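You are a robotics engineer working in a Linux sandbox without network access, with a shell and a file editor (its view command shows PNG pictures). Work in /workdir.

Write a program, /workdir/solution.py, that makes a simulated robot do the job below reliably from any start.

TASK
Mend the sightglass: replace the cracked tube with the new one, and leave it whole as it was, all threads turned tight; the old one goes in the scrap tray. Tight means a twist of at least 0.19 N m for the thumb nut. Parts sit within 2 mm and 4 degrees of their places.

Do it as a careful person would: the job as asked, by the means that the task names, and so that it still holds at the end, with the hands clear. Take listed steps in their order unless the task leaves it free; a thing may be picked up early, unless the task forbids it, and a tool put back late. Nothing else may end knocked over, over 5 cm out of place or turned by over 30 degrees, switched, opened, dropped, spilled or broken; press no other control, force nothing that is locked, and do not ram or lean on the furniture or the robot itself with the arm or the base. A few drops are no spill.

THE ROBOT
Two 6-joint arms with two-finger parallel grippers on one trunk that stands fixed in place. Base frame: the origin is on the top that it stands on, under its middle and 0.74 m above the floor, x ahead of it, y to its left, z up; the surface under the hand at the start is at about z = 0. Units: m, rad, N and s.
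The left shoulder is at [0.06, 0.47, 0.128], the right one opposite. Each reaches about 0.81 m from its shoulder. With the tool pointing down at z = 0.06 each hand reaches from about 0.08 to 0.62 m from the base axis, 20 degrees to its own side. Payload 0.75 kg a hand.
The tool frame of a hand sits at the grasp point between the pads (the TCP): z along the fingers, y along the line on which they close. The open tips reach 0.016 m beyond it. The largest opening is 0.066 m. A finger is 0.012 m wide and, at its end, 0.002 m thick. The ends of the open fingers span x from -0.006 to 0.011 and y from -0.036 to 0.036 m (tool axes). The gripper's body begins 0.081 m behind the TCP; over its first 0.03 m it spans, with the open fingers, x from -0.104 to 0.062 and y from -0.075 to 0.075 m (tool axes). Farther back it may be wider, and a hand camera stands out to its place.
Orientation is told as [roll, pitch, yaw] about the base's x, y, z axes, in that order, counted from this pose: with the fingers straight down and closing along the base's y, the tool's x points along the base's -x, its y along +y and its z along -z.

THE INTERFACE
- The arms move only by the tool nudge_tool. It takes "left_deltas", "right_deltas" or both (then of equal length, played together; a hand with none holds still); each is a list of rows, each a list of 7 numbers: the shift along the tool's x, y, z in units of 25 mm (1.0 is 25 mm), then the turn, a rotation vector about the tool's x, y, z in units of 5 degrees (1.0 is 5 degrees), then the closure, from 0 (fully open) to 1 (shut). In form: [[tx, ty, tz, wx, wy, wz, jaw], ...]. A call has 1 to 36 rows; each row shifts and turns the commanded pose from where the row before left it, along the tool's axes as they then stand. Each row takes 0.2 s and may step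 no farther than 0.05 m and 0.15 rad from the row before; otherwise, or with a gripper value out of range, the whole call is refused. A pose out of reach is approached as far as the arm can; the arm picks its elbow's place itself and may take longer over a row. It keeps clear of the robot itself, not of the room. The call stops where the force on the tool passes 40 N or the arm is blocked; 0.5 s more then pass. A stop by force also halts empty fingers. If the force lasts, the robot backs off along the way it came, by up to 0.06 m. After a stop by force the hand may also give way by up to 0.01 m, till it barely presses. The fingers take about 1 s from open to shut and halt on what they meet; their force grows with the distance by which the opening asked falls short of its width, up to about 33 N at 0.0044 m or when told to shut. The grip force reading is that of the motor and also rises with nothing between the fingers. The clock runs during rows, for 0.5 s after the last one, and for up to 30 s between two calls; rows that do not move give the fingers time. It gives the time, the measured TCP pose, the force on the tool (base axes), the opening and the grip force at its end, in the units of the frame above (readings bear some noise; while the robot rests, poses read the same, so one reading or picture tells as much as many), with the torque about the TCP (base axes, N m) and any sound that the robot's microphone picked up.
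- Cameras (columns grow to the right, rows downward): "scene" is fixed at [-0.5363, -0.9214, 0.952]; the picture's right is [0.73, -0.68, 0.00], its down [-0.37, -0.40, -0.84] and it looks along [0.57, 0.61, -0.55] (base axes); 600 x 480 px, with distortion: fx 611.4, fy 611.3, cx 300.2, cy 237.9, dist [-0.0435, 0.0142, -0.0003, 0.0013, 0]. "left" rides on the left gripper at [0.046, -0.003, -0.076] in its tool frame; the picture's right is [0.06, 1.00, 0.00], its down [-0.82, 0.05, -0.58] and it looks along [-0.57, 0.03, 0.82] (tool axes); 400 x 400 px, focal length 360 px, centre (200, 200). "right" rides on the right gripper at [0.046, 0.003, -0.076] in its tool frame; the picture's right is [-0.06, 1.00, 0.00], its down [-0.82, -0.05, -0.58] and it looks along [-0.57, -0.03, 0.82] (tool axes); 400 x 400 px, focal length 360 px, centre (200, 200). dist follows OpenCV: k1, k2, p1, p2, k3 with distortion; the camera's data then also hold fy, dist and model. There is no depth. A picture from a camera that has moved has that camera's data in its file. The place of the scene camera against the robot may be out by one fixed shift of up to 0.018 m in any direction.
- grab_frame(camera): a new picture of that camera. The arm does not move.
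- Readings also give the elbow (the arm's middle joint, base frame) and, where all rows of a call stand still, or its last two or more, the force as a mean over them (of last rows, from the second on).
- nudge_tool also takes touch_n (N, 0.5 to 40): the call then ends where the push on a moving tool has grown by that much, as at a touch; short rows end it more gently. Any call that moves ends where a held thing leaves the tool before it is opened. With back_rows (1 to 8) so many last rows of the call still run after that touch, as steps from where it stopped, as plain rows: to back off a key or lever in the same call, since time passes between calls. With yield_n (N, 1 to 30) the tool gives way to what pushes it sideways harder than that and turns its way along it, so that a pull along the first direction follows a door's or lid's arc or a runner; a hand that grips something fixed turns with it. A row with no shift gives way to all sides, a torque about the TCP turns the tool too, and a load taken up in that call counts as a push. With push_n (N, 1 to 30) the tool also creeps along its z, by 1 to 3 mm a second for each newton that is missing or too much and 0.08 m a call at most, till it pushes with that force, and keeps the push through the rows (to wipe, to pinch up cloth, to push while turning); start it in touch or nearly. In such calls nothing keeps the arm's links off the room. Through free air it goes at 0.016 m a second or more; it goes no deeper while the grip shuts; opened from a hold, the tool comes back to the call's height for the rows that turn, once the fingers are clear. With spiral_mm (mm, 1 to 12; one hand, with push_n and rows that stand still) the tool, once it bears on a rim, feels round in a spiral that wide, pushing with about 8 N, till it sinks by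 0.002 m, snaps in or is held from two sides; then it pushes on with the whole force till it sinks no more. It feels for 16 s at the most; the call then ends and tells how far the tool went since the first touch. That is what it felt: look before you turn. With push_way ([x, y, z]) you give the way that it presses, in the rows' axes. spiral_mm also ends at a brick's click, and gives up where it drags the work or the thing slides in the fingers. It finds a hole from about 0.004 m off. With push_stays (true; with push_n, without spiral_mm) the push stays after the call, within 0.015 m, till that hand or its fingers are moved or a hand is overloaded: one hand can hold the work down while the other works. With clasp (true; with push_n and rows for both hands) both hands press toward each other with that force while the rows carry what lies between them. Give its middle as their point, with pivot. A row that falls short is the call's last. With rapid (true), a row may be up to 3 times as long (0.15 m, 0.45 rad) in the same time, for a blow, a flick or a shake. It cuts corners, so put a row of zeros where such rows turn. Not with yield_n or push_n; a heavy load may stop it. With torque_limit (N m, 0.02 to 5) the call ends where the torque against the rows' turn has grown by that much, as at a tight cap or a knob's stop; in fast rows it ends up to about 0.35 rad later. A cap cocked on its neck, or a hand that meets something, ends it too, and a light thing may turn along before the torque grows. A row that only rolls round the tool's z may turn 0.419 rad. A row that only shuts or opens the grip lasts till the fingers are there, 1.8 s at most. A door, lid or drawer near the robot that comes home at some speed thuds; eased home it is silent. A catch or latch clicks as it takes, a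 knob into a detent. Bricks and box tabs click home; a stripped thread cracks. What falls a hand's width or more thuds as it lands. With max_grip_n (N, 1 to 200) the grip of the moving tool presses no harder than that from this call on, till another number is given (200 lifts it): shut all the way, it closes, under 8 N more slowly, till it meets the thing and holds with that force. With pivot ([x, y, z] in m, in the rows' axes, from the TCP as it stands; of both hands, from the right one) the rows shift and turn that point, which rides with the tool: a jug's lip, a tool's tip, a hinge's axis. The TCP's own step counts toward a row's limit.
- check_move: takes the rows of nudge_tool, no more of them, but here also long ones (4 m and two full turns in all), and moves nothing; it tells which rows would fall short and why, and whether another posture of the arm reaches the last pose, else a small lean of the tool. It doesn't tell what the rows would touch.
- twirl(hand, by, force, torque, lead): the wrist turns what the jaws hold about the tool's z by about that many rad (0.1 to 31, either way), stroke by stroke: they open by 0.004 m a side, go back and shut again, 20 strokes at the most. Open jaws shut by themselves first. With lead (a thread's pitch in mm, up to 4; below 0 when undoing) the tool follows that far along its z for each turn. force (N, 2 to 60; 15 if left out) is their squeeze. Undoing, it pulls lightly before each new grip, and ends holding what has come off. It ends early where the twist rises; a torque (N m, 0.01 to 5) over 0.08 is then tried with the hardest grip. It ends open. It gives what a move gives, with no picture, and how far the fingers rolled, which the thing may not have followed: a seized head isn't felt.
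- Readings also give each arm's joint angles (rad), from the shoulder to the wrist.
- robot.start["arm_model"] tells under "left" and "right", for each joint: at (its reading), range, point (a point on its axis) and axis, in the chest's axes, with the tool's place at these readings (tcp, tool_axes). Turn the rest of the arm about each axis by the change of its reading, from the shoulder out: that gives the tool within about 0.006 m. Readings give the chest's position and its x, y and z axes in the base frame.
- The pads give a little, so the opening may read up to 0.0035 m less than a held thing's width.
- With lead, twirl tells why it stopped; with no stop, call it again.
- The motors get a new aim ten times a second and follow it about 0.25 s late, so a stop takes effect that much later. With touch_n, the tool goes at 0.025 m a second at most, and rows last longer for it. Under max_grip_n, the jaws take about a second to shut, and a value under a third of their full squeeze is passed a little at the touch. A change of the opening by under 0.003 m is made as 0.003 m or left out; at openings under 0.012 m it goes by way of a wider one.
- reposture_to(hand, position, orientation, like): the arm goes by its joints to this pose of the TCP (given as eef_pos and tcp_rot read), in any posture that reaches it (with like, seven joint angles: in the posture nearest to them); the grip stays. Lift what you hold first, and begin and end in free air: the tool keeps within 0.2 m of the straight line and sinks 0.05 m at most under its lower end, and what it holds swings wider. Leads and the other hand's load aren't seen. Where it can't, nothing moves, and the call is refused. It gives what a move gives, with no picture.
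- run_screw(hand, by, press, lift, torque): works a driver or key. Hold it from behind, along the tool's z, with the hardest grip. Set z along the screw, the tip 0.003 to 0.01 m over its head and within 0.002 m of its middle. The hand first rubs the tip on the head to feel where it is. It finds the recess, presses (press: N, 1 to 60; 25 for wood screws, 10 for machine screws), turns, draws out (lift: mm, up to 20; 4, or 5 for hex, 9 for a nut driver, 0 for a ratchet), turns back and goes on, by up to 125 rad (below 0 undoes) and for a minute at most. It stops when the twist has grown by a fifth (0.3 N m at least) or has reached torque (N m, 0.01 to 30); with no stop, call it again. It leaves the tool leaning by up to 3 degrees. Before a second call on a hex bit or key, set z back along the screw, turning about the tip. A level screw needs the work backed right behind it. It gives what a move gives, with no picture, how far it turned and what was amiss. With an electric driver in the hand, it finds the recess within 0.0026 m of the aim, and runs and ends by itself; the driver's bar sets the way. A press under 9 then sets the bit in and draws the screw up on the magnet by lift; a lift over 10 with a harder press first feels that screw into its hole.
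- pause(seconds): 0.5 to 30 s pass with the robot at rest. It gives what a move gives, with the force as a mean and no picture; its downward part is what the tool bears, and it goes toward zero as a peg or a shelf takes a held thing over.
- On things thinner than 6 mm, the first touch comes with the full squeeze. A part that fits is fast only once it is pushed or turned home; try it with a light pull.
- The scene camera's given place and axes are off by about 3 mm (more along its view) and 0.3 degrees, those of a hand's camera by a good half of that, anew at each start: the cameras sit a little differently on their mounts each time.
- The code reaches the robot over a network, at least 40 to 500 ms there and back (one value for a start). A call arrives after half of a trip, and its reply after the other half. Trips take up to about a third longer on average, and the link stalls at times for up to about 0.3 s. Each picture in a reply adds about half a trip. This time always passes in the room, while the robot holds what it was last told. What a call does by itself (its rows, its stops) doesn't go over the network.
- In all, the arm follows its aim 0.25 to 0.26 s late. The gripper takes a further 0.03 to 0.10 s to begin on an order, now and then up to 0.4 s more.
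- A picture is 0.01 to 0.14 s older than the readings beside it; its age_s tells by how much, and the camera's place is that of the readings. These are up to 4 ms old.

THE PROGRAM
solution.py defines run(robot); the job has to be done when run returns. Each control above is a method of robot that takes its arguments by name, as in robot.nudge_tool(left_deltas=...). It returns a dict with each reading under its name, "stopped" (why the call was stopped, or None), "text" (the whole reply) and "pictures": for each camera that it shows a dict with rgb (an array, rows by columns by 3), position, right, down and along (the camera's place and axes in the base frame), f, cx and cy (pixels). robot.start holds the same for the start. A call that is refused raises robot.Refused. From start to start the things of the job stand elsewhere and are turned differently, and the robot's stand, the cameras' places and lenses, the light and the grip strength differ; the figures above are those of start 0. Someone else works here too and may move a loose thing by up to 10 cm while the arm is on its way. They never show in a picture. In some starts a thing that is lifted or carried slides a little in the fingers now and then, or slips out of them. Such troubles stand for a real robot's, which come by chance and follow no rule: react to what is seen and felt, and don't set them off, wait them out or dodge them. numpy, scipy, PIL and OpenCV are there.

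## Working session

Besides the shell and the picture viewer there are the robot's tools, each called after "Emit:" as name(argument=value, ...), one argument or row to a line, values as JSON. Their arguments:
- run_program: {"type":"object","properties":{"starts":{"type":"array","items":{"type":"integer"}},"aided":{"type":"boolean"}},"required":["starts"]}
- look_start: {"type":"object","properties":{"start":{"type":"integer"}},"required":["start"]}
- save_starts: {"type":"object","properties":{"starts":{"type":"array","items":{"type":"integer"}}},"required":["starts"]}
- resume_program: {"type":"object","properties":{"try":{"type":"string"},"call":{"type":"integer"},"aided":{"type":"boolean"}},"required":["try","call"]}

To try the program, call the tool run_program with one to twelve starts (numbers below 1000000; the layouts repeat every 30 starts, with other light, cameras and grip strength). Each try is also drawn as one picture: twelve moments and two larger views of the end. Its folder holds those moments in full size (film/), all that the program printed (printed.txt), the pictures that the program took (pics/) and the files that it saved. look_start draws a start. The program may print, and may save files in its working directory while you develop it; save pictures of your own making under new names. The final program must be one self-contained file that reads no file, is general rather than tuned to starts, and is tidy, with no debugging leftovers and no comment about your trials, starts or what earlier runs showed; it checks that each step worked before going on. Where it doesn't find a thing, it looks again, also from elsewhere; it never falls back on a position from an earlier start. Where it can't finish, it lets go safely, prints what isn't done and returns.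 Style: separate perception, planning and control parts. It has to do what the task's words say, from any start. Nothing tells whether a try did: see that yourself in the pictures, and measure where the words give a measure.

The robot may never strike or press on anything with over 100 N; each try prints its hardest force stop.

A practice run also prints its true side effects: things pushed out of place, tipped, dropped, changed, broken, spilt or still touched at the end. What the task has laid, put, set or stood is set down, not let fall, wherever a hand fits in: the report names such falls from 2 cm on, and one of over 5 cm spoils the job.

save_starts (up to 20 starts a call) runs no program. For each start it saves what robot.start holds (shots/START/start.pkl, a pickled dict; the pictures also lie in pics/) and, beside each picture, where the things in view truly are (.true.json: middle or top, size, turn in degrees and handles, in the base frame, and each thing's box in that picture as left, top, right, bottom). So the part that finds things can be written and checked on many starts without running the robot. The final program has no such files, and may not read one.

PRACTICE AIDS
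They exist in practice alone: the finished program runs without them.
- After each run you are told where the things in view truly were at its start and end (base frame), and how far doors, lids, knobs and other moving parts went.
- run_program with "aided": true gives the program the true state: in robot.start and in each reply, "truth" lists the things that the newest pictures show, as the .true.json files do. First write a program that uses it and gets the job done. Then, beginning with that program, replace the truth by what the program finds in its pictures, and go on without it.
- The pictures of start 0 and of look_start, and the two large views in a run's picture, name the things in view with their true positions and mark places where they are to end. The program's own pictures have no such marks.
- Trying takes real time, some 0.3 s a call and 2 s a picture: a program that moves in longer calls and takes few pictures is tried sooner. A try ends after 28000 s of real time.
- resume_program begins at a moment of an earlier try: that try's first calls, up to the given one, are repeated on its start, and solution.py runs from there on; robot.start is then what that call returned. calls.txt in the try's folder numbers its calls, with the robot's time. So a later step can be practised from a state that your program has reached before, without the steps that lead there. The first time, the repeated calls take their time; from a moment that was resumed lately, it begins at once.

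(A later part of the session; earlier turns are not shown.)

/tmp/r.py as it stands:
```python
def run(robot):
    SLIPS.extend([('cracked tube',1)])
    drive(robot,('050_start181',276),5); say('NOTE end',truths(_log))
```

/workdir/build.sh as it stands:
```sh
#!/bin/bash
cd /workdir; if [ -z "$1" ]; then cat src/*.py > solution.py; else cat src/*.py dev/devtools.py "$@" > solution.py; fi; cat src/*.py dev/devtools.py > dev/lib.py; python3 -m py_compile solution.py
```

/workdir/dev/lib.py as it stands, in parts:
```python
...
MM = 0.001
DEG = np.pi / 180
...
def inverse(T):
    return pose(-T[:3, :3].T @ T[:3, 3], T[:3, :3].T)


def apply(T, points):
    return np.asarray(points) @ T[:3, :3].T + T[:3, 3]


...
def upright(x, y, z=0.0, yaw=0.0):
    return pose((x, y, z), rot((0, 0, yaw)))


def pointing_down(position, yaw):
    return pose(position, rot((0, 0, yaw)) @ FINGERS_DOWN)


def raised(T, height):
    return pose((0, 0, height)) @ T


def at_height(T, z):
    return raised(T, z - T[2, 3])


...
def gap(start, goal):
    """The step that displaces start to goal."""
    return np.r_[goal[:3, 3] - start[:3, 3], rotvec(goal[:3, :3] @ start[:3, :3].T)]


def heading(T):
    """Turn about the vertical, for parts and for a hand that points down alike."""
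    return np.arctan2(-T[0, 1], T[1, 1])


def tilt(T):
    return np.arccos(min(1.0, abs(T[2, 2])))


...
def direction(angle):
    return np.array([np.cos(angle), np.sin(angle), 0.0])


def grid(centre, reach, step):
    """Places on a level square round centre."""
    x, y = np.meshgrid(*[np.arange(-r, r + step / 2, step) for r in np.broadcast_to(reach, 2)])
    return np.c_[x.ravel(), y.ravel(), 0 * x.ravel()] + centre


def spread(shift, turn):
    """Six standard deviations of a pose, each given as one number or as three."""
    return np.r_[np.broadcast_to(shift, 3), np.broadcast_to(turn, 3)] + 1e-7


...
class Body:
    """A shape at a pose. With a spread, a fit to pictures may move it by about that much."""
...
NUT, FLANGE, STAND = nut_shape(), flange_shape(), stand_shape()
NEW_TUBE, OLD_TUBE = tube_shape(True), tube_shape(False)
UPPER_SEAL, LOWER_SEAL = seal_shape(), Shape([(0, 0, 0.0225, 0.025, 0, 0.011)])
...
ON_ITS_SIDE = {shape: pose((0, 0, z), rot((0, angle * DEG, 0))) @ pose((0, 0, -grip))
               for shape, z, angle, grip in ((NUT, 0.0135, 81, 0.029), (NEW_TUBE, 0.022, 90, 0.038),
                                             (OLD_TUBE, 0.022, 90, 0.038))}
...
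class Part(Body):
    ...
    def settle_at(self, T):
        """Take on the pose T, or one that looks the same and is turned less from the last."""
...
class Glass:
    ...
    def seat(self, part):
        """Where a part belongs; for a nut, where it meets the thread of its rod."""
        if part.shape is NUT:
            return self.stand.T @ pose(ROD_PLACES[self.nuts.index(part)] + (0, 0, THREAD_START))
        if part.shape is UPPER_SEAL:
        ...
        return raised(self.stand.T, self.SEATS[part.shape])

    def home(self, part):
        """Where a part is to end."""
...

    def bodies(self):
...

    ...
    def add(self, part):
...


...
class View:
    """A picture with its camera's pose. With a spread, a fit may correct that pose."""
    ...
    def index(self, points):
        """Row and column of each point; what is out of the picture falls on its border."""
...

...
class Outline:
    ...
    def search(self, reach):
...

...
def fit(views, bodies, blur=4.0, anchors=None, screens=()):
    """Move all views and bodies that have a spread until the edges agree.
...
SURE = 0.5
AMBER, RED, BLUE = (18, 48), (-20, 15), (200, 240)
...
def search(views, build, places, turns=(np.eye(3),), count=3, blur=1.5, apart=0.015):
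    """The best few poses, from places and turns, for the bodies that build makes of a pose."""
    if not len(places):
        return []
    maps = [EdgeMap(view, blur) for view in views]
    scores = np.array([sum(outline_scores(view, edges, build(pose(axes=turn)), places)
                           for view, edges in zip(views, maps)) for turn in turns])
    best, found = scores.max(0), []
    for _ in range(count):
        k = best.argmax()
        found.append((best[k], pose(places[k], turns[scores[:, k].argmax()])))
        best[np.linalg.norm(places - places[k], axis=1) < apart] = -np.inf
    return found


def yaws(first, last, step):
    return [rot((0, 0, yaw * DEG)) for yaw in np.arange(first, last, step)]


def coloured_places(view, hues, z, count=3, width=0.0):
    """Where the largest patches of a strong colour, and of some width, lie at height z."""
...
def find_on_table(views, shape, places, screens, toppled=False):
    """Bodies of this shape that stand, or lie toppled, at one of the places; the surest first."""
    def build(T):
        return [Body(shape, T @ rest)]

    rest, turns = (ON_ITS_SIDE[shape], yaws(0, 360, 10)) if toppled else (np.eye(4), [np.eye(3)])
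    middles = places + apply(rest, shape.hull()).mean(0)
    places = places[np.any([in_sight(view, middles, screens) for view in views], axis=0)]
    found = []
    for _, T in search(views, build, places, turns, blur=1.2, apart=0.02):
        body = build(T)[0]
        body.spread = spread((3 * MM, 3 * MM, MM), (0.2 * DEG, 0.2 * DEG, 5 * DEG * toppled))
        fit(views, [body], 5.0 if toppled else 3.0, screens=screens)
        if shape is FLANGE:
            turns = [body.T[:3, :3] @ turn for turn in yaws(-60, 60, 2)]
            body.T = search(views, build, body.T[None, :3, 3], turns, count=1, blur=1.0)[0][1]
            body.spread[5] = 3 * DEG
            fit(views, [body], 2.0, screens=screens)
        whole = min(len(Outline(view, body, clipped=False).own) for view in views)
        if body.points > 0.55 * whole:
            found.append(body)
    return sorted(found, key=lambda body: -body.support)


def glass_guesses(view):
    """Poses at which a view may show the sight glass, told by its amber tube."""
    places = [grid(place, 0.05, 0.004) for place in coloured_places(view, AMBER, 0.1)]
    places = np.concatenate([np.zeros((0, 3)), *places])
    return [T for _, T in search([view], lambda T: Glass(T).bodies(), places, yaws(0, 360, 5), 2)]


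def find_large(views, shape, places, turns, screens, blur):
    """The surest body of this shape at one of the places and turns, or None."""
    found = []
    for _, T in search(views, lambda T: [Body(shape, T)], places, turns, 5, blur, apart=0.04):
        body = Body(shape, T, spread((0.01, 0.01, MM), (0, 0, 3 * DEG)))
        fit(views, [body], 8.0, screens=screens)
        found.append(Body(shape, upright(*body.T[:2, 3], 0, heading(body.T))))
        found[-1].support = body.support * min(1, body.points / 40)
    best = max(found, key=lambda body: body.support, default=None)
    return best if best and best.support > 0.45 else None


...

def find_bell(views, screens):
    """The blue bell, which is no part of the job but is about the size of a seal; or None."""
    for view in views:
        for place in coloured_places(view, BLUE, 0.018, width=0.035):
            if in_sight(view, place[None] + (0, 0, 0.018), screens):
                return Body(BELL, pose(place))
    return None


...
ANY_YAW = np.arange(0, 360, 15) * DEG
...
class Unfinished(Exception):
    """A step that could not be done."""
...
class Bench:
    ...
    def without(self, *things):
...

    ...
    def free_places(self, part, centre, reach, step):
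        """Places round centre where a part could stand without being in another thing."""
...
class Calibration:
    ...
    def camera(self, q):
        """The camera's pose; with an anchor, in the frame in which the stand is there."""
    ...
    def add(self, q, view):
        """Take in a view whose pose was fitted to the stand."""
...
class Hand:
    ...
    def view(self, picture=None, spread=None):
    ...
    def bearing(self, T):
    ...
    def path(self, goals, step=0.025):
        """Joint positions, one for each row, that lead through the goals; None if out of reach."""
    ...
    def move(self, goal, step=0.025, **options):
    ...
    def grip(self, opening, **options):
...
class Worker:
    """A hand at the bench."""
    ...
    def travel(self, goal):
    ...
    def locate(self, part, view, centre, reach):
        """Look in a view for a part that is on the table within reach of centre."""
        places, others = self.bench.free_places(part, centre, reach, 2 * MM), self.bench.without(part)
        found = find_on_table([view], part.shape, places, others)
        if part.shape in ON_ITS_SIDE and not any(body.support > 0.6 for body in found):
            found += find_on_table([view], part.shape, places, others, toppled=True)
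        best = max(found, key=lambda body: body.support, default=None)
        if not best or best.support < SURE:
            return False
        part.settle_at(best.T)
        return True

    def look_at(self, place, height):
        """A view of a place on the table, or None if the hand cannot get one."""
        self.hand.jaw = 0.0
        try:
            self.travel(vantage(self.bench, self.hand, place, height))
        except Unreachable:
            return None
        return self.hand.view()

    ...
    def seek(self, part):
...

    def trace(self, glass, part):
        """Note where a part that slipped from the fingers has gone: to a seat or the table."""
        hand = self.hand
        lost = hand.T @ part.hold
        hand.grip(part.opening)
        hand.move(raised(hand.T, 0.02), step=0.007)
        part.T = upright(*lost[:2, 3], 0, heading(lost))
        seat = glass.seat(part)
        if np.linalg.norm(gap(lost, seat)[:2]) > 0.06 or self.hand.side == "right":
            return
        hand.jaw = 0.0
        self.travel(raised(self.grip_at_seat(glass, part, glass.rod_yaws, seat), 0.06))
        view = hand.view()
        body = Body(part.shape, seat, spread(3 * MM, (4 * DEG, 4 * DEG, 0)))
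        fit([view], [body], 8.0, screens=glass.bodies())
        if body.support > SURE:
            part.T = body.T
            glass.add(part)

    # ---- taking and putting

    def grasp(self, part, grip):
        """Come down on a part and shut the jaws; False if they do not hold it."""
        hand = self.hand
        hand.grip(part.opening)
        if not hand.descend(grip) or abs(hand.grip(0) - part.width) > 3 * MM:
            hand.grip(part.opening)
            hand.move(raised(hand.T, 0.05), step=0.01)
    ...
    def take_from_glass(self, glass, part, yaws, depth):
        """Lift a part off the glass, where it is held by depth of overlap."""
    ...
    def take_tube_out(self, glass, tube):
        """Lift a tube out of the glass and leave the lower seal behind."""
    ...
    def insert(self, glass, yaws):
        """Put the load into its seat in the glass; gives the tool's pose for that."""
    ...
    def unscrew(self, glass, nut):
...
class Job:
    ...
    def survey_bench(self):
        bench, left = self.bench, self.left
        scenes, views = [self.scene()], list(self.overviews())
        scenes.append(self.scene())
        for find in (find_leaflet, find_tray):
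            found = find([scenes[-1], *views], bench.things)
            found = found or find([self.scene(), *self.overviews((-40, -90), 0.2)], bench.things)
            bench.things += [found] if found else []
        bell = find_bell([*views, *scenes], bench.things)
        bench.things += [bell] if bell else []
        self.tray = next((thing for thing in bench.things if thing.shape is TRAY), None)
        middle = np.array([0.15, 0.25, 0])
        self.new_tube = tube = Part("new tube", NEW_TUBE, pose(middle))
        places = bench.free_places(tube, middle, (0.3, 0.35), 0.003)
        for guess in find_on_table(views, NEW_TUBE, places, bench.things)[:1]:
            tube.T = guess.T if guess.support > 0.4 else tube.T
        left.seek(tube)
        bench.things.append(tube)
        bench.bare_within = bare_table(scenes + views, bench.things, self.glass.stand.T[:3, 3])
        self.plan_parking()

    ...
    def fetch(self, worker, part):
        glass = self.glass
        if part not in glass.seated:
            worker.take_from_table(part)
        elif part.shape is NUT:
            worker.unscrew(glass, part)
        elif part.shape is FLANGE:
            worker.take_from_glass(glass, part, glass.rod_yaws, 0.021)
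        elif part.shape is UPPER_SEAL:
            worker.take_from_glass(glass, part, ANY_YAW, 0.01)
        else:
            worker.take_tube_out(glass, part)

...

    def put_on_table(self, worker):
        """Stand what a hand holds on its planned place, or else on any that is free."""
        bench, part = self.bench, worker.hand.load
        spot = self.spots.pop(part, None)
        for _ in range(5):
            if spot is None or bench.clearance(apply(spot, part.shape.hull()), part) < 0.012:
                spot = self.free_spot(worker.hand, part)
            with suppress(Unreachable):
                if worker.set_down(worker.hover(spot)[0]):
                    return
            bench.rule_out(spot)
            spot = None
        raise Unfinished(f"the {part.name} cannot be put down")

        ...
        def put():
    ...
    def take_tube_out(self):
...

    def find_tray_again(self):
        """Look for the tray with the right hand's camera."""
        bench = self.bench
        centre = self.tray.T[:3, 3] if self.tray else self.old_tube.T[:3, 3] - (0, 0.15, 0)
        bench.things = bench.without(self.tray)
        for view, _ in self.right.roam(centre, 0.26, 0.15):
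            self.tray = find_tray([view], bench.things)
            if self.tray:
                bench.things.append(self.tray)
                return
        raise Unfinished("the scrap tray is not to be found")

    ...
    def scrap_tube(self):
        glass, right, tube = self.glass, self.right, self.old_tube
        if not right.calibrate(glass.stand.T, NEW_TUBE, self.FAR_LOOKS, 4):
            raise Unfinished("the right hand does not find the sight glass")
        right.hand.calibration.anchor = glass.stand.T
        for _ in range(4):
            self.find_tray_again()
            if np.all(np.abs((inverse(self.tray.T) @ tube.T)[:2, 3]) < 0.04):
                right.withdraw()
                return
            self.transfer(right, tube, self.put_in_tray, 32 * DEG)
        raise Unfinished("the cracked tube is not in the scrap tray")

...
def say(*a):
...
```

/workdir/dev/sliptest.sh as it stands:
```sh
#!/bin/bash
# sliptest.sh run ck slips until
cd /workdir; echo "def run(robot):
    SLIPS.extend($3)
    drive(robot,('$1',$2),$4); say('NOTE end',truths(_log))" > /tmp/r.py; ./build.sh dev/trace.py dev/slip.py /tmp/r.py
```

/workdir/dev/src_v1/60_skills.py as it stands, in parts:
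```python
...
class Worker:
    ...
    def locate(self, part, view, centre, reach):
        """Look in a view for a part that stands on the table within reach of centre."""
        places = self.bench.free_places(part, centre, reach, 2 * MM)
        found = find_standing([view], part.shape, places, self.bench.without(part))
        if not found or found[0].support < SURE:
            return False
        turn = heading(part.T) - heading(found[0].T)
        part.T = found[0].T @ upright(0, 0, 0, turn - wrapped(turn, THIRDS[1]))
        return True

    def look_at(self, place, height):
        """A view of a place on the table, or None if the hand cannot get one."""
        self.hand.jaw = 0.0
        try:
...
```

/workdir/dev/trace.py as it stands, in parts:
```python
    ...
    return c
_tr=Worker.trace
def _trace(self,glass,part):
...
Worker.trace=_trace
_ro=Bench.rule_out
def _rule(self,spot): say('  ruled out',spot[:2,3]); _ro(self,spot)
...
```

```bash
cd /workdir && cat > /tmp/e.py <<'E'
def rep(f,a,b):
    f='/workdir/src/'+f; s=open(f).read(); assert s.count(a)==1,(f,a,s.count(a)); open(f,'w').write(s.replace(a,b))
def between(f,a,b,new):
    f='/workdir/src/'+f; s=open(f).read(); i=s.index(a); j=s.index(b,i); open(f,'w').write(s[:i]+new+s[j:])
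rep('35_finding.py','''def glass_guesses(view):
''','''def find_on_glass(view, part, glass):
    """A body where the part has fallen onto the glass, perhaps askew; or None."""
    level = grid(at_height(glass.stand.T, glass.seat(part)[2, 3])[:3, 3], 0.05, 2 * MM)
    places = np.concatenate([level + (0, 0, z * MM) for z in range(-6, 19, 6)])
    for twin in glass.seated:
        if twin.shape is part.shape:
            places = places[np.linalg.norm(places[:, :2] - twin.T[:2, 3], axis=1) > 0.022]
    found = []
    for _, T in search([view], lambda T: [Body(part.shape, T)], places, [glass.stand.T[:3, :3]]):
        found.append(Body(part.shape, T, spread(3 * MM, (8 * DEG, 8 * DEG, 3 * DEG))))
        fit([view], found[-1:], 8.0, screens=glass.bodies())
    return surest(found)


def glass_guesses(view):
''')
rep('35_finding.py','''def yaws(first, last, step):
''','''def surest(bodies, least=SURE):
    """The body that the pictures support best, or None if none is supported well enough."""
    return max((body for body in bodies if body.support > least),
               key=lambda body: body.support, default=None)


def yaws(first, last, step):
''')
rep('35_finding.py','''    best = max(found, key=lambda body: body.support, default=None)
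    return best if best and best.support > 0.45 else None
''','''    return surest(found, 0.45)
''')
rep('35_finding.py','''that stand, or lie toppled, at one of the places; the surest first."""''','''that may stand, or lie toppled, at one of the places."""''')
rep('35_finding.py','''    return sorted(found, key=lambda body: -body.support)
''','''    return found
''')
rep('35_finding.py','''def find_bell(views, screens):
''','''def holds_amber(view, tray):
    """Whether the amber of the cracked tube shows within the tray."""
    return any(np.all(np.abs(apply(inverse(tray.T), place)[:2]) < (0.06, 0.045))
               for place in coloured_places(view, AMBER, 0.035, width=0.025))


def find_bell(views, screens):
''')
rep('70_job.py','''        for guess in find_on_table(views, NEW_TUBE, places, bench.things)[:1]:
            tube.T = guess.T if guess.support > 0.4 else tube.T
''','''        tube.T = (surest(find_on_table(views, NEW_TUBE, places, bench.things), 0.4) or tube).T
''')
between('60_skills.py','        places, others = self.bench.free','    def look_at','''        places = self.bench.free_places(part, centre, reach, 2 * MM)
        others = self.bench.without(part)
        found = find_on_table([view], part.shape, places, others)
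        if part.shape in ON_ITS_SIDE and not surest(found, 0.6):
            found += find_on_table([view], part.shape, places, others, toppled=True)
        best = surest(found)
        if best:
            part.settle_at(best.T)
        return bool(best)

''')
between('60_skills.py','    def trace(self','    # ---- taking and putting','''    def back_off(self, part):
        """Open and lift the hand that has lost a part, which has then fallen from about there."""
        hand = self.hand
        lost = hand.T @ part.hold
        part.T = upright(*lost[:2, 3], 0, heading(lost))
        hand.grip(part.opening)
        with suppress(Unreachable):
            hand.move(raised(hand.T, 0.02), step=0.007)

    def sees_on_glass(self, glass, part):
        """Whether a lost part has fallen onto the glass."""
        hand, stand, lost = self.hand, glass.stand.T, part.T
        part.T, hand.jaw, yaw = raised(glass.seat(part), 0.02), 0.0, hand.bearing(stand)
        self.travel(pointing_down(stand[:3, 3] + (0, 0, 0.25) - 0.045 * direction(yaw), yaw))
        found = find_on_glass(hand.view(), part, glass)
        part.T = found.T if found else lost
        if found:
            glass.add(part)
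        return bool(found)

''')
between('70_job.py','        elif part.shape is NUT:\n            worker.unscrew','    def put_on_table','''        elif part.shape is NUT and np.linalg.norm(gap(part.T, glass.home(part))[:3]) < 3 * MM:
            worker.unscrew(glass, part)
        elif part.shape is FLANGE:
            worker.take_from_glass(glass, part, glass.rod_yaws, 0.021)
        elif part.shape in (UPPER_SEAL, NUT):
            worker.take_from_glass(glass, part, ANY_YAW, 0.01)
        else:
            worker.take_tube_out(glass, part)

    def transfer(self, worker, part, put, slant=10 * DEG):
        """Fetch a part and put it somewhere; begin again if it slips away or is held aslant."""
        for _ in range(6):
            try:
                self.fetch(worker, part)
                if tilt(part.hold) < slant:
                    return put()
                self.put_on_table(worker)
            except Dropped:
                worker.back_off(part)
                if worker is self.right and self.sees_tube_in_tray():
                    return
                if worker is self.right or not worker.sees_on_glass(self.glass, part):
                    worker.seek(part)
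        raise Unfinished(f"the {part.name} keeps slipping from the fingers")

''')
rep('70_job.py','''    def find_tray_again(self):
        """Look for the tray with the right hand's camera."""
''','''    def sees_tube_in_tray(self):
        """Find the tray anew with the right hand's camera; True if the cracked tube is in it."""
''')
rep('70_job.py','''                bench.things.append(self.tray)
                return
''','''                bench.things.append(self.tray)
                return holds_amber(view, self.tray)
''')
rep('70_job.py','''            self.find_tray_again()
            if np.all(np.abs((inverse(self.tray.T) @ tube.T)[:2, 3]) < 0.04):
''','''            if self.sees_tube_in_tray():
''')
import re
s=open('/workdir/dev/trace.py').read(); i=s.index('_tr=Worker.trace'); j=s.index('_ro=Bench')
s=s[:i]+'''_tr=Worker.back_off
def _trace(self,part):
    say('NOTE dropped',part.name,(self.hand.T@part.hold)[:3,3]*1e3,[(t['centre'],t['tilt']) for t in _log.truth or [] if t['name'][-4:]==part.name[-4:]]); _tr(self,part)
Worker.back_off=_trace
_og=Worker.sees_on_glass
def _ong(self,glass,part):
    r=_og(self,glass,part); say('NOTE on glass',r,part.T[:3,3]*1e3,'tilt',tilt(part.T)/DEG); return r
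Worker.sees_on_glass=_ong
_ha=holds_amber
def holds_amber(view,tray):
    r=_ha(view,tray); say('amber',r,[apply(inverse(tray.T),p)[:2]*1e3 for p in coloured_places(view,AMBER,0.035,width=0.025)]); return r
'''+s[j:]
open('/workdir/dev/trace.py','w').write(s)
E
python3 /tmp/e.py; ./build.sh; cat > /tmp/a.py <<'E'
import sys,glob; sys.path.insert(0,'/workdir/dev')
from lib import *
for d in sorted(glob.glob('/workdir/runs/04[68]*')+glob.glob('/workdir/runs/05[01]*')):
    fs=sorted(glob.glob(d+'/pics/*_right.png'),key=lambda f:int(f.split('/')[-1].split('_')[0]))
    if len(fs)<5: continue
    f=fs[-1]; j=json.load(open(f[:-3]+'json')); j['rgb']=cv2.imread(f)[...,::-1].copy(); v=View(j)
    red=coloured_places(v,RED,0.02,1); out=[]
    hsv=cv2.cvtColor(cv2.GaussianBlur(v.rgb,(0,0),0.8),cv2.COLOR_RGB2HSV).astype(float)
    m=((2*hsv[...,0]-18)%360<30)&(hsv[...,1]>110)&(hsv[...,2]>35)
    print(d[-12:],[(np.round((p-red[0])[:2]*1e3)).tolist() for p in coloured_places(v,AMBER,0.035,width=0.025)],m.sum(),np.percentile(2*hsv[...,0][m],[10,50,90]) if m.sum() else '',[len(coloured_places(v,AMBER,0.035,width=w)) for w in (0.03,0.04,0.05)])
E
python3 /tmp/a.py
```

```text
046_start120 [[5.0, 17.0]] 3268 [20. 28. 30.] [1, 1, 1]
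046_start121 [[3.0, 19.0]] 3379 [22. 28. 32.] [1, 1, 1]
046_start123 [[14.0, 6.0]] 3432 [22. 28. 32.] [1, 1, 1]Traceback (most recent call last):
  File "/tmp/a.py", line 10, in <module>
    print(d[-12:],[(np.round((p-red[0])[:2]*1e3)).tolist() for p in coloured_places(v,AMBER,0.035,width=0.025)],m.sum(),np.percentile(2*hsv[...,0][m],[10,50,90]) if m.sum() else '',[len(coloured_places(v,AMBER,0.035,width=w)) for w in (0.03,0.04,0.05)])
                                ~~~^^^
IndexError: list index out of range
```

```bash
cd /workdir && sed -i 's/red=coloured_places(v,RED,0.02,1);/red=coloured_places(v,RED,0.02,1) or [np.zeros(3)];/' /tmp/a.py && python3 /tmp/a.py | awk '{printf "%s | ", $0} NR%2==0{print ""}' | sed 's/_start/_/g' | cut -c1-160
```

```text
046_120 [[5.0, 17.0]] 3268 [20. 28. 30.] [1, 1, 1] | 046_121 [[3.0, 19.0]] 3379 [22. 28. 32.] [1, 1, 1] | 
046_123 [[14.0, 6.0]] 3432 [22. 28. 32.] [1, 1, 1] | 046_124 [[371.0, 11.0]] 3938 [32. 36. 36.] [1, 0, 0] | 
046_125 [[4.0, 12.0]] 3360 [22. 28. 32.] [1, 1, 1] | 046_126 [[123.0, -67.0]] 5908 [30. 32. 34.] [1, 1, 0] | 
046_127 [[14.0, -10.0]] 3423 [22. 28. 32.] [1, 1, 1] | 046_128 [[18.0, 12.0]] 3285 [20. 26. 30.] [1, 1, 1] | 
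046_129 [[18.0, 16.0]] 3413 [22. 30. 34.] [1, 1, 1] | 048_105 [[15.0, -6.0]] 3498 [22. 30. 32.] [1, 1, 1] | 
048_146 [[10.0, 14.0]] 3349 [22. 28. 34.] [1, 1, 1] | 048_150 [[12.0, -5.0]] 3386 [22. 28. 32.] [1, 1, 1] | 
048_152 [[9.0, 28.0]] 3235 [22. 32. 38.] [1, 1, 1] | 048_161 [[16.0, -4.0]] 3511 [24. 30. 32.] [1, 1, 1] | 
048_162 [[-15.0, 16.0]] 3283 [20. 24. 28.] [1, 1, 1] | 048_163 [[14.0, -5.0]] 3531 [24. 30. 32.] [1, 1, 1] | 
048_167 [[-12.0, 13.0]] 3181 [20. 24. 30.] [1, 1, 1] | 048_168 [[21.0, 3.0]] 3307 [20. 28. 30.] [1, 1, 1] | 
048_169 [[12.0, -2.0]] 3424 [22. 26. 30.] [1, 1, 1] | 048_170 [[-11.0, 18.0]] 3452 [20. 24. 28.] [1, 1, 1] | 
050_171 [[15.0, -2.0]] 3302 [22. 28. 32.] [1, 1, 1] | 050_172 [[-9.0, 23.0]] 3353 [20. 24. 26.] [1, 1, 1] | 
050_173 [[8.0, 21.0]] 3348 [22. 28. 32.] [1, 1, 1] | 050_174 [[5.0, -19.0]] 3458 [20. 26. 30.] [1, 1, 1] | 
050_175 [[18.0, -4.0]] 3369 [24. 30. 34.] [1, 1, 1] | 050_176 [[14.0, -10.0]] 3275 [22. 28. 32.] [1, 1, 1] | 
050_177 [[7.0, 20.0]] 3166 [20. 26. 28.] [1, 1, 1] | 050_178 [[17.0, 8.0]] 3478 [22. 30. 32.] [1, 1, 1] | 
050_179 [[16.0, 16.0]] 3297 [22. 30. 34.] [1, 1, 1] | 050_180 [[14.0, -5.0]] 3320 [22. 28. 30.] [1, 1, 1] | 
050_181 [[11.0, 0.0]] 3412 [22. 28. 32.] [1, 1, 1] | 050_182 [[5.0, 24.0]] 3361 [20. 28. 30.] [1, 1, 1] | 
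051_213 [[17.0, -4.0]] 3134 [22. 28. 32.] [1, 1, 1] | 051_214 [[5.0, 14.0]] 3268 [20. 26. 30.] [1, 1, 1] | 
051_215 [[4.0, 15.0]] 3488 [22. 28. 32.] [1, 1, 1] | 051_216 [[5.0, 23.0]] 3440 [22. 28. 32.] [1, 1, 1] | 
051_217 [[16.0, -7.0]] 3462 [22. 28. 30.] [1, 1, 1] | 051_218 [[18.0, 3.0]] 3396 [22. 28. 30.] [1, 1, 1] | 
051_219 [[13.0, -6.0]] 3475 [22. 28. 30.] [1, 1, 1] | 051_220 [[15.0, -8.0]] 3510 [22. 30. 32.] [1, 1, 1] | 
051_221 [[18.0, -4.0]] 3409 [22. 28. 30.] [1, 1, 1] | 051_222 [[-12.0, 21.0]] 3418 [20. 26. 30.] [1, 1, 1] | 
051_223 [[14.0, -6.0]] 3391 [22. 30. 34.] [1, 1, 1] | 051_224 [[11.0, 8.0]] 3421 [22. 28. 32.] [1, 1, 1] | 
```

```bash
cd /workdir && dev/sliptest.sh 050_start181 34 "[('thumb nut',4),('thumb nut',None),('thumb nut',6),('thumb nut',None),('thumb nut',None),('thumb nut',None),('top flange',1),('top flange',None),('upper seal',1),('upper seal',None),('upper seal',None),('cracked tube',1)]" 5
```

```text
(no output)
```

Emit:
resume_program(
  try="050_start181",
  call=34,
  aided=true,
)

```text
start 181: the program ran to its end; ended at 331 s after 159 calls; force stops 0; side effects: none; picture: runs/063_start181/film.png
truly, at the start (base frame, m): rubber seal middle [0.22, 0.11, 0.063], turned -90.0 degrees; new tube middle [0.276, 0.314, 0.038], turned -121.0 degrees; top flange middle [0.22, 0.11, 0.152], turned -90.0 degrees; thumb nut middle [0.264, 0.11, 0.164], turned -90.0 degrees; thumb nut middle [0.198, 0.148, 0.164], turned -90.0 degrees; thumb nut middle [0.198, 0.072, 0.164], turned -90.0 degrees; cracked tube middle [0.22, 0.11, 0.099], turned -90.0 degrees; scrap tray top [0.287, -0.086, 0.004], turned -70.0 degrees; leaflet middle [0.488, 0.256, 0.133], turned -89.0 degrees; scrap tray middle [0.287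, -0.086, 0.02], turned -70.0 degrees
truly, at the end (base frame, m): rubber seal middle [0.22, 0.11, 0.063], turned -90.0 degrees; new tube middle [0.276, 0.314, 0.038], turned -121.0 degrees; rubber seal middle [0.22, 0.11, 0.134], turned -90.0 degrees; top flange middle [0.22, 0.11, 0.152], turned -90.0 degrees; thumb nut middle [0.161, 0.268, 0.018], turned 15.0 degrees; thumb nut middle [-0.024, 0.208, 0.018], turned 119.0 degrees; thumb nut middle [0.198, 0.072, 0.164], turned -90.0 degrees; cracked tube middle [0.22, 0.11, 0.099], turned -90.0 degrees; scrap tray top [0.287, -0.086, 0.004], turned -70.0 degrees; scrap tray middle [0.287, -0.086, 0.02], turned -70.0 degrees; leaflet middle [0.488, 0.256, 0.133], turned -89.0 degrees; can bell middle [-0.05, 0.09, 0.015], turned -77.0 degrees
```

```bash
cd /workdir; d=$(ls -d runs/*/ | tail -1); grep -av "  fit [sf]i[gn][hd][t_][ hol]\|descend  True\|release\|press  True" $d/say.txt | cut -c1-190 | head -70
```

```text
[34] ===== take_nuts_off
[66] draw_out  True t135 p [263.8  110.97 209.97] yaw102  w24.6 Fz-7 Tz-0.02 
[66] unscrew ['thumb nut']  t135 p [263.8  110.97 209.97] yaw102  w24.6 Fz-7 Tz-0.02 TRUE [0.265, 0.11] foot 0.168 tilt 0
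[68] making it slip at [263.8  110.97 209.97]
[69] NOTE dropped thumb nut [214.46 205.95 149.59] [([0.243, 0.152, 0.164], 0), ([0.198, 0.148, 0.164], 0), ([0.198, 0.072, 0.164], 0)]
[74] NOTE on glass True [243.06 153.26 146.43] tilt 0.5243756885826142
[84] grasp ['thumb nut'] True t158 p [243.03 153.9  185.1 ] yaw-15  w24.4 Fz3 Tz0.00 TRUE [0.244, 0.153] foot 0.145 tilt 1
[87] draw_out  True t162 p [243.38 153.87 195.31] yaw-15  w24.4 Fz-7 Tz0.02 TRUE [0.244, 0.153] foot 0.156 tilt 1
[91]   hold thumb nut [-0.2  -0.08 -0.07  0.33  0.16  0.  ] 
[109] set_down  True t191 p [159.39 270.2   74.21] yaw0  w36.3 Fz-7 Tz0.02 
[141] draw_out  True t264 p [197.06 149.64 207.44] yaw96  w24.6 Fz-5 Tz-0.02 
[141] unscrew ['thumb nut']  t264 p [197.06 149.64 207.44] yaw96  w24.6 Fz-5 Tz-0.02 TRUE [0.198, 0.148] foot 0.165 tilt 0
[143] making it slip at [197.06 149.64 207.44]
[144] NOTE dropped thumb nut [ 61.77 154.08 105.89] [([0.161, 0.268, 0.018], 0), ([-0.024, 0.208, 0.018], 180), ([0.198, 0.072, 0.164], 0)]
[149] NOTE on glass True [209.89 132.07 176.75] tilt 4.408701632496624
[164] grasp ['thumb nut'] False t295 p [208.54 136.17 262.64] yaw-60  w35.9 Fz-8 Tz0.01 TRUE [0.198, 0.072] foot 0.146 tilt 0
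[179] grasp ['thumb nut'] False t313 p [209.11 135.27 264.03] yaw-60  w35.9 Fz-8 Tz-0.01 TRUE [0.198, 0.072] foot 0.146 tilt 0
[193] grasp ['thumb nut'] False t331 p [209.42 135.89 263.21] yaw-60  w35.9 Fz-8 Tz-0.01 TRUE [0.198, 0.072] foot 0.146 tilt 0
[193] FAILED Unfinished('the thumb nut could not be gripped') grip_in_glass:1627 < take_from_glass:1632 < fetch:1945 < transfer:1953 < park:1981 < take_nuts_off:2006 < drive:2222
[193] NOTE end rubber seal [0.22, 0.11, 0.063] y-90.0 t0; new tube [0.276, 0.314, 0.038] y-121.0 t0; rubber seal [0.22, 0.11, 0.134] y-90.0 t180; top flange [0.22, 0.11, 0.152] y-90.0 t0; th
```

```bash
cd /workdir && wc -l src/*.py && cat build.sh && cat dev/sliptest.sh && cat dev/slip.py && tail -40 runs/063_start181/say.txt | cut -c1-200
```

```text
  199 src/10_geometry.py
  209 src/20_parts.py
  258 src/30_perception.py
  210 src/35_finding.py
  155 src/40_planning.py
  375 src/50_arm.py
  418 src/60_skills.py
  275 src/70_job.py
 2099 total
#!/bin/bash
cd /workdir; if [ -z "$1" ]; then cat src/*.py > solution.py; else cat src/*.py dev/devtools.py "$@" > solution.py; fi; cat src/*.py dev/devtools.py > dev/lib.py; python3 -m py_compile solution.py
#!/bin/bash
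# sliptest.sh run ck slips until
cd /workdir; echo "def run(robot):
    SLIPS.extend($3)
    drive(robot,('$1',$2),$4); say('NOTE end',truths(_log))" > /tmp/r.py; ./build.sh dev/trace.py dev/slip.py /tmp/r.py

# ---- dev: let the load fall during the first travel after it was taken
SLIPS=[]
_send2=Hand.send
def _slip_send(self,rows,**o):
    import inspect
    if self.load and SLIPS and self.load.name==SLIPS[0][0] and any(f.function=='travel' for f in inspect.stack()[:4]):
        k=SLIPS.pop(0)[1]
        if k is not None:
            w=1-(self.opening+0.006)/JAW_TRAVEL; k=min(k,len(rows)-3)
            rows=rows[:k]+[[*r[:6],w] for r in rows[k:k+3]]+[[0,0,0,0,0,0,1.0]]*2
            say('making it slip at',self.T[:3,3]*1e3)
            try: _send2(self,rows,**o)
            except Dropped: pass
            self.lead=self.felt_lead(); self.load=None; raise Dropped
    return _send2(self,rows,**o)
Hand.send=_slip_send
[69] NOTE dropped thumb nut [214.46 205.95 149.59] [([0.243, 0.152, 0.164], 0), ([0.198, 0.148, 0.164], 0), ([0.198, 0.072, 0.164], 0)]
[74]   fit find_on_glass b:0.71/63 body[-0.63  0.14  0.43  0.47  0.23 -0.  ]
[74]   fit find_on_glass b:0.46/64 body[ 1.84 -1.89 -5.32 -2.7  -5.56  0.01]
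[74]   fit find_on_glass b:0.50/68 body[-0.37  2.73  8.91 -7.24 -5.09  0.  ]
[74] NOTE on glass True [243.06 153.26 146.43] tilt 0.5243756885826142
[78]   fit sight b:0.66/36 upper_s:0.83/33 top_fla:0.84/131 thumb_n:0.76/2 thumb_n:0.71/4 thumb_n:0.66/61 view[-0.13 -0.27  0.27 -0.02 -0.07 -0.03] body[-0.27  0.    0.29  0.06  0.08  0.  ]
[83] descend  True t157 p [243.03 153.69 185.3 ] yaw-15 miss [ 0.05  0.45 -0.09 -0.31  0.08  0.02] w35.9 Fz4 Tz0.00 
[84] grasp ['thumb nut'] True t158 p [243.03 153.9  185.1 ] yaw-15  w24.4 Fz3 Tz0.00 TRUE [0.244, 0.153] foot 0.145 tilt 1
[87] draw_out  True t162 p [243.38 153.87 195.31] yaw-15  w24.4 Fz-7 Tz0.02 TRUE [0.244, 0.153] foot 0.156 tilt 1
[91]   fit find_hold b:0.76/60 body[-0.2  -0.08 -0.07  0.33  0.16  0.  ]
[91]   fit find_hold b:0.74/61 body[ 0.86 -0.09 -1.    0.34  0.32  0.  ]
[91]   fit find_hold b:0.53/62 body[ 0.06  0.2  -0.98  0.04 -0.72 -0.  ]
[91]   fit find_hold b:0.75/63 body[-0.84  0.05  1.68  0.2   0.57  0.  ]
[91]   hold thumb nut [-0.2  -0.08 -0.07  0.33  0.16  0.  ] 
[97] descend  True t175 p [159.28 270.25  70.54] yaw-0 miss [-0.29  0.18 -0.1   0.25 -0.19 -0.23] w24.4 Fz-0 Tz0.02 TRUE [0.16, 0.27] foot 0.031 tilt 1
[103] descend  True t184 p [160.24 270.94  43.19] yaw0 miss [ 0.67  0.87 -0.45  0.33 -0.13  0.19] w24.4 Fz-0 Tz0.02 TRUE [0.161, 0.27] foot 0.004 tilt 1
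[106] press  True t187 p [159.63 269.54  39.05] yaw-0 miss [ 0.06 -0.53 12.41 -0.3   0.02 -0.14] w24.4 Fz15 Tz-0.01 TRUE [0.16, 0.269] foot 0.0 tilt 1
[109] release   t191 p [159.39 270.2   74.21] yaw0  w36.3 Fz-7 Tz0.02 
[109] set_down  True t191 p [159.39 270.2   74.21] yaw0  w36.3 Fz-7 Tz0.02 
[112]   fit sight b:0.80/94 upper_s:0.78/30 top_fla:0.81/219 thumb_n:0.62/73 thumb_n:0.56/48 view[ 0.08 -0.03  0.08  0.   -0.14 -0.13]
[116] descend  True t201 p [197.72 149.22 188.37] yaw-67 miss [ 0.1  -0.24 -0.5   0.25  0.03 -0.15] w36.3 Fz5 Tz-0.01 
[141] draw_out  True t264 p [197.06 149.64 207.44] yaw96  w24.6 Fz-5 Tz-0.02 
[141] unscrew ['thumb nut']  t264 p [197.06 149.64 207.44] yaw96  w24.6 Fz-5 Tz-0.02 TRUE [0.198, 0.148] foot 0.165 tilt 0
[143] making it slip at [197.06 149.64 207.44]
[144] NOTE dropped thumb nut [ 61.77 154.08 105.89] [([0.161, 0.268, 0.018], 0), ([-0.024, 0.208, 0.018], 180), ([0.198, 0.072, 0.164], 0)]
[149]   fit find_on_glass b:0.53/71 body[-1.8   0.95  6.75 -3.96 -1.94  0.  ]
[149]   fit find_on_glass b:0.43/54 body[ 2.43  0.28 -0.35  0.06 -4.35  0.  ]
[149]   fit find_on_glass b:0.31/75 body[-0.26  2.18 -0.98  3.8   1.41  0.  ]
[149] NOTE on glass True [209.89 132.07 176.75] tilt 4.408701632496624
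[153]   fit sight b:0.74/62 upper_s:0.78/16 top_fla:0.79/189 thumb_n:0.68/53 thumb_n:0.32/57 view[-0.14 -0.25  0.05 -0.03 -0.02 -0.03] body[ 0.3   0.66  0.31 -0.02  0.01  0.  ]
[161] descend  True t290 p [208.94 136.28 215.04] yaw-60 miss [-0.06  0.51 -0.82  0.05 -0.04 -0.1 ] w35.9 Fz-1 Tz-0.02 
[164] grasp ['thumb nut'] False t295 p [208.54 136.17 262.64] yaw-60  w35.9 Fz-8 Tz0.01 TRUE [0.198, 0.072] foot 0.146 tilt 0
[168]   fit sight b:0.65/60 upper_s:0.75/15 top_fla:0.80/191 thumb_n:0.61/53 thumb_n:0.39/59 view[-0.13 -0.12 -0.13 -0.   -0.06 -0.08] body[ 0.55 -0.28  0.28  0.03  0.02 -0.  ]
[176] descend  True t309 p [209.13 135.77 215.73] yaw-60 miss [-0.48  0.14 -0.51  0.24  0.07  0.03] w35.9 Fz-5 Tz-0.03 
[179] grasp ['thumb nut'] False t313 p [209.11 135.27 264.03] yaw-60  w35.9 Fz-8 Tz-0.01 TRUE [0.198, 0.072] foot 0.146 tilt 0
[183]   fit sight b:0.66/61 upper_s:0.75/15 top_fla:0.79/187 thumb_n:0.64/53 thumb_n:0.38/57 view[ 0.01 -0.12  0.17 -0.03 -0.03 -0.04] body[-0.25 -0.32  0.34 -0.02 -0.07 -0.  ]
[190] descend  True t326 p [209.53 135.76 215.26] yaw-60 miss [ 0.28  0.22 -1.12  0.04 -0.17  0.12] w35.9 Fz-4 Tz0.00 
[193] grasp ['thumb nut'] False t331 p [209.42 135.89 263.21] yaw-60  w35.9 Fz-8 Tz-0.01 TRUE [0.198, 0.072] foot 0.146 tilt 0
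[193] FAILED Unfinished('the thumb nut could not be gripped') grip_in_glass:1627 < take_from_glass:1632 < fetch:1945 < transfer:1953 < park:1981 < take_nuts_off:2006 < drive:2222
[193] NOTE end rubber seal [0.22, 0.11, 0.063] y-90.0 t0; new tube [0.276, 0.314, 0.038] y-121.0 t0; rubber seal [0.22, 0.11, 0.134] y-90.0 t180; top flange [0.22, 0.11, 0.152] y-90.0 t0; thumb nut [0
```

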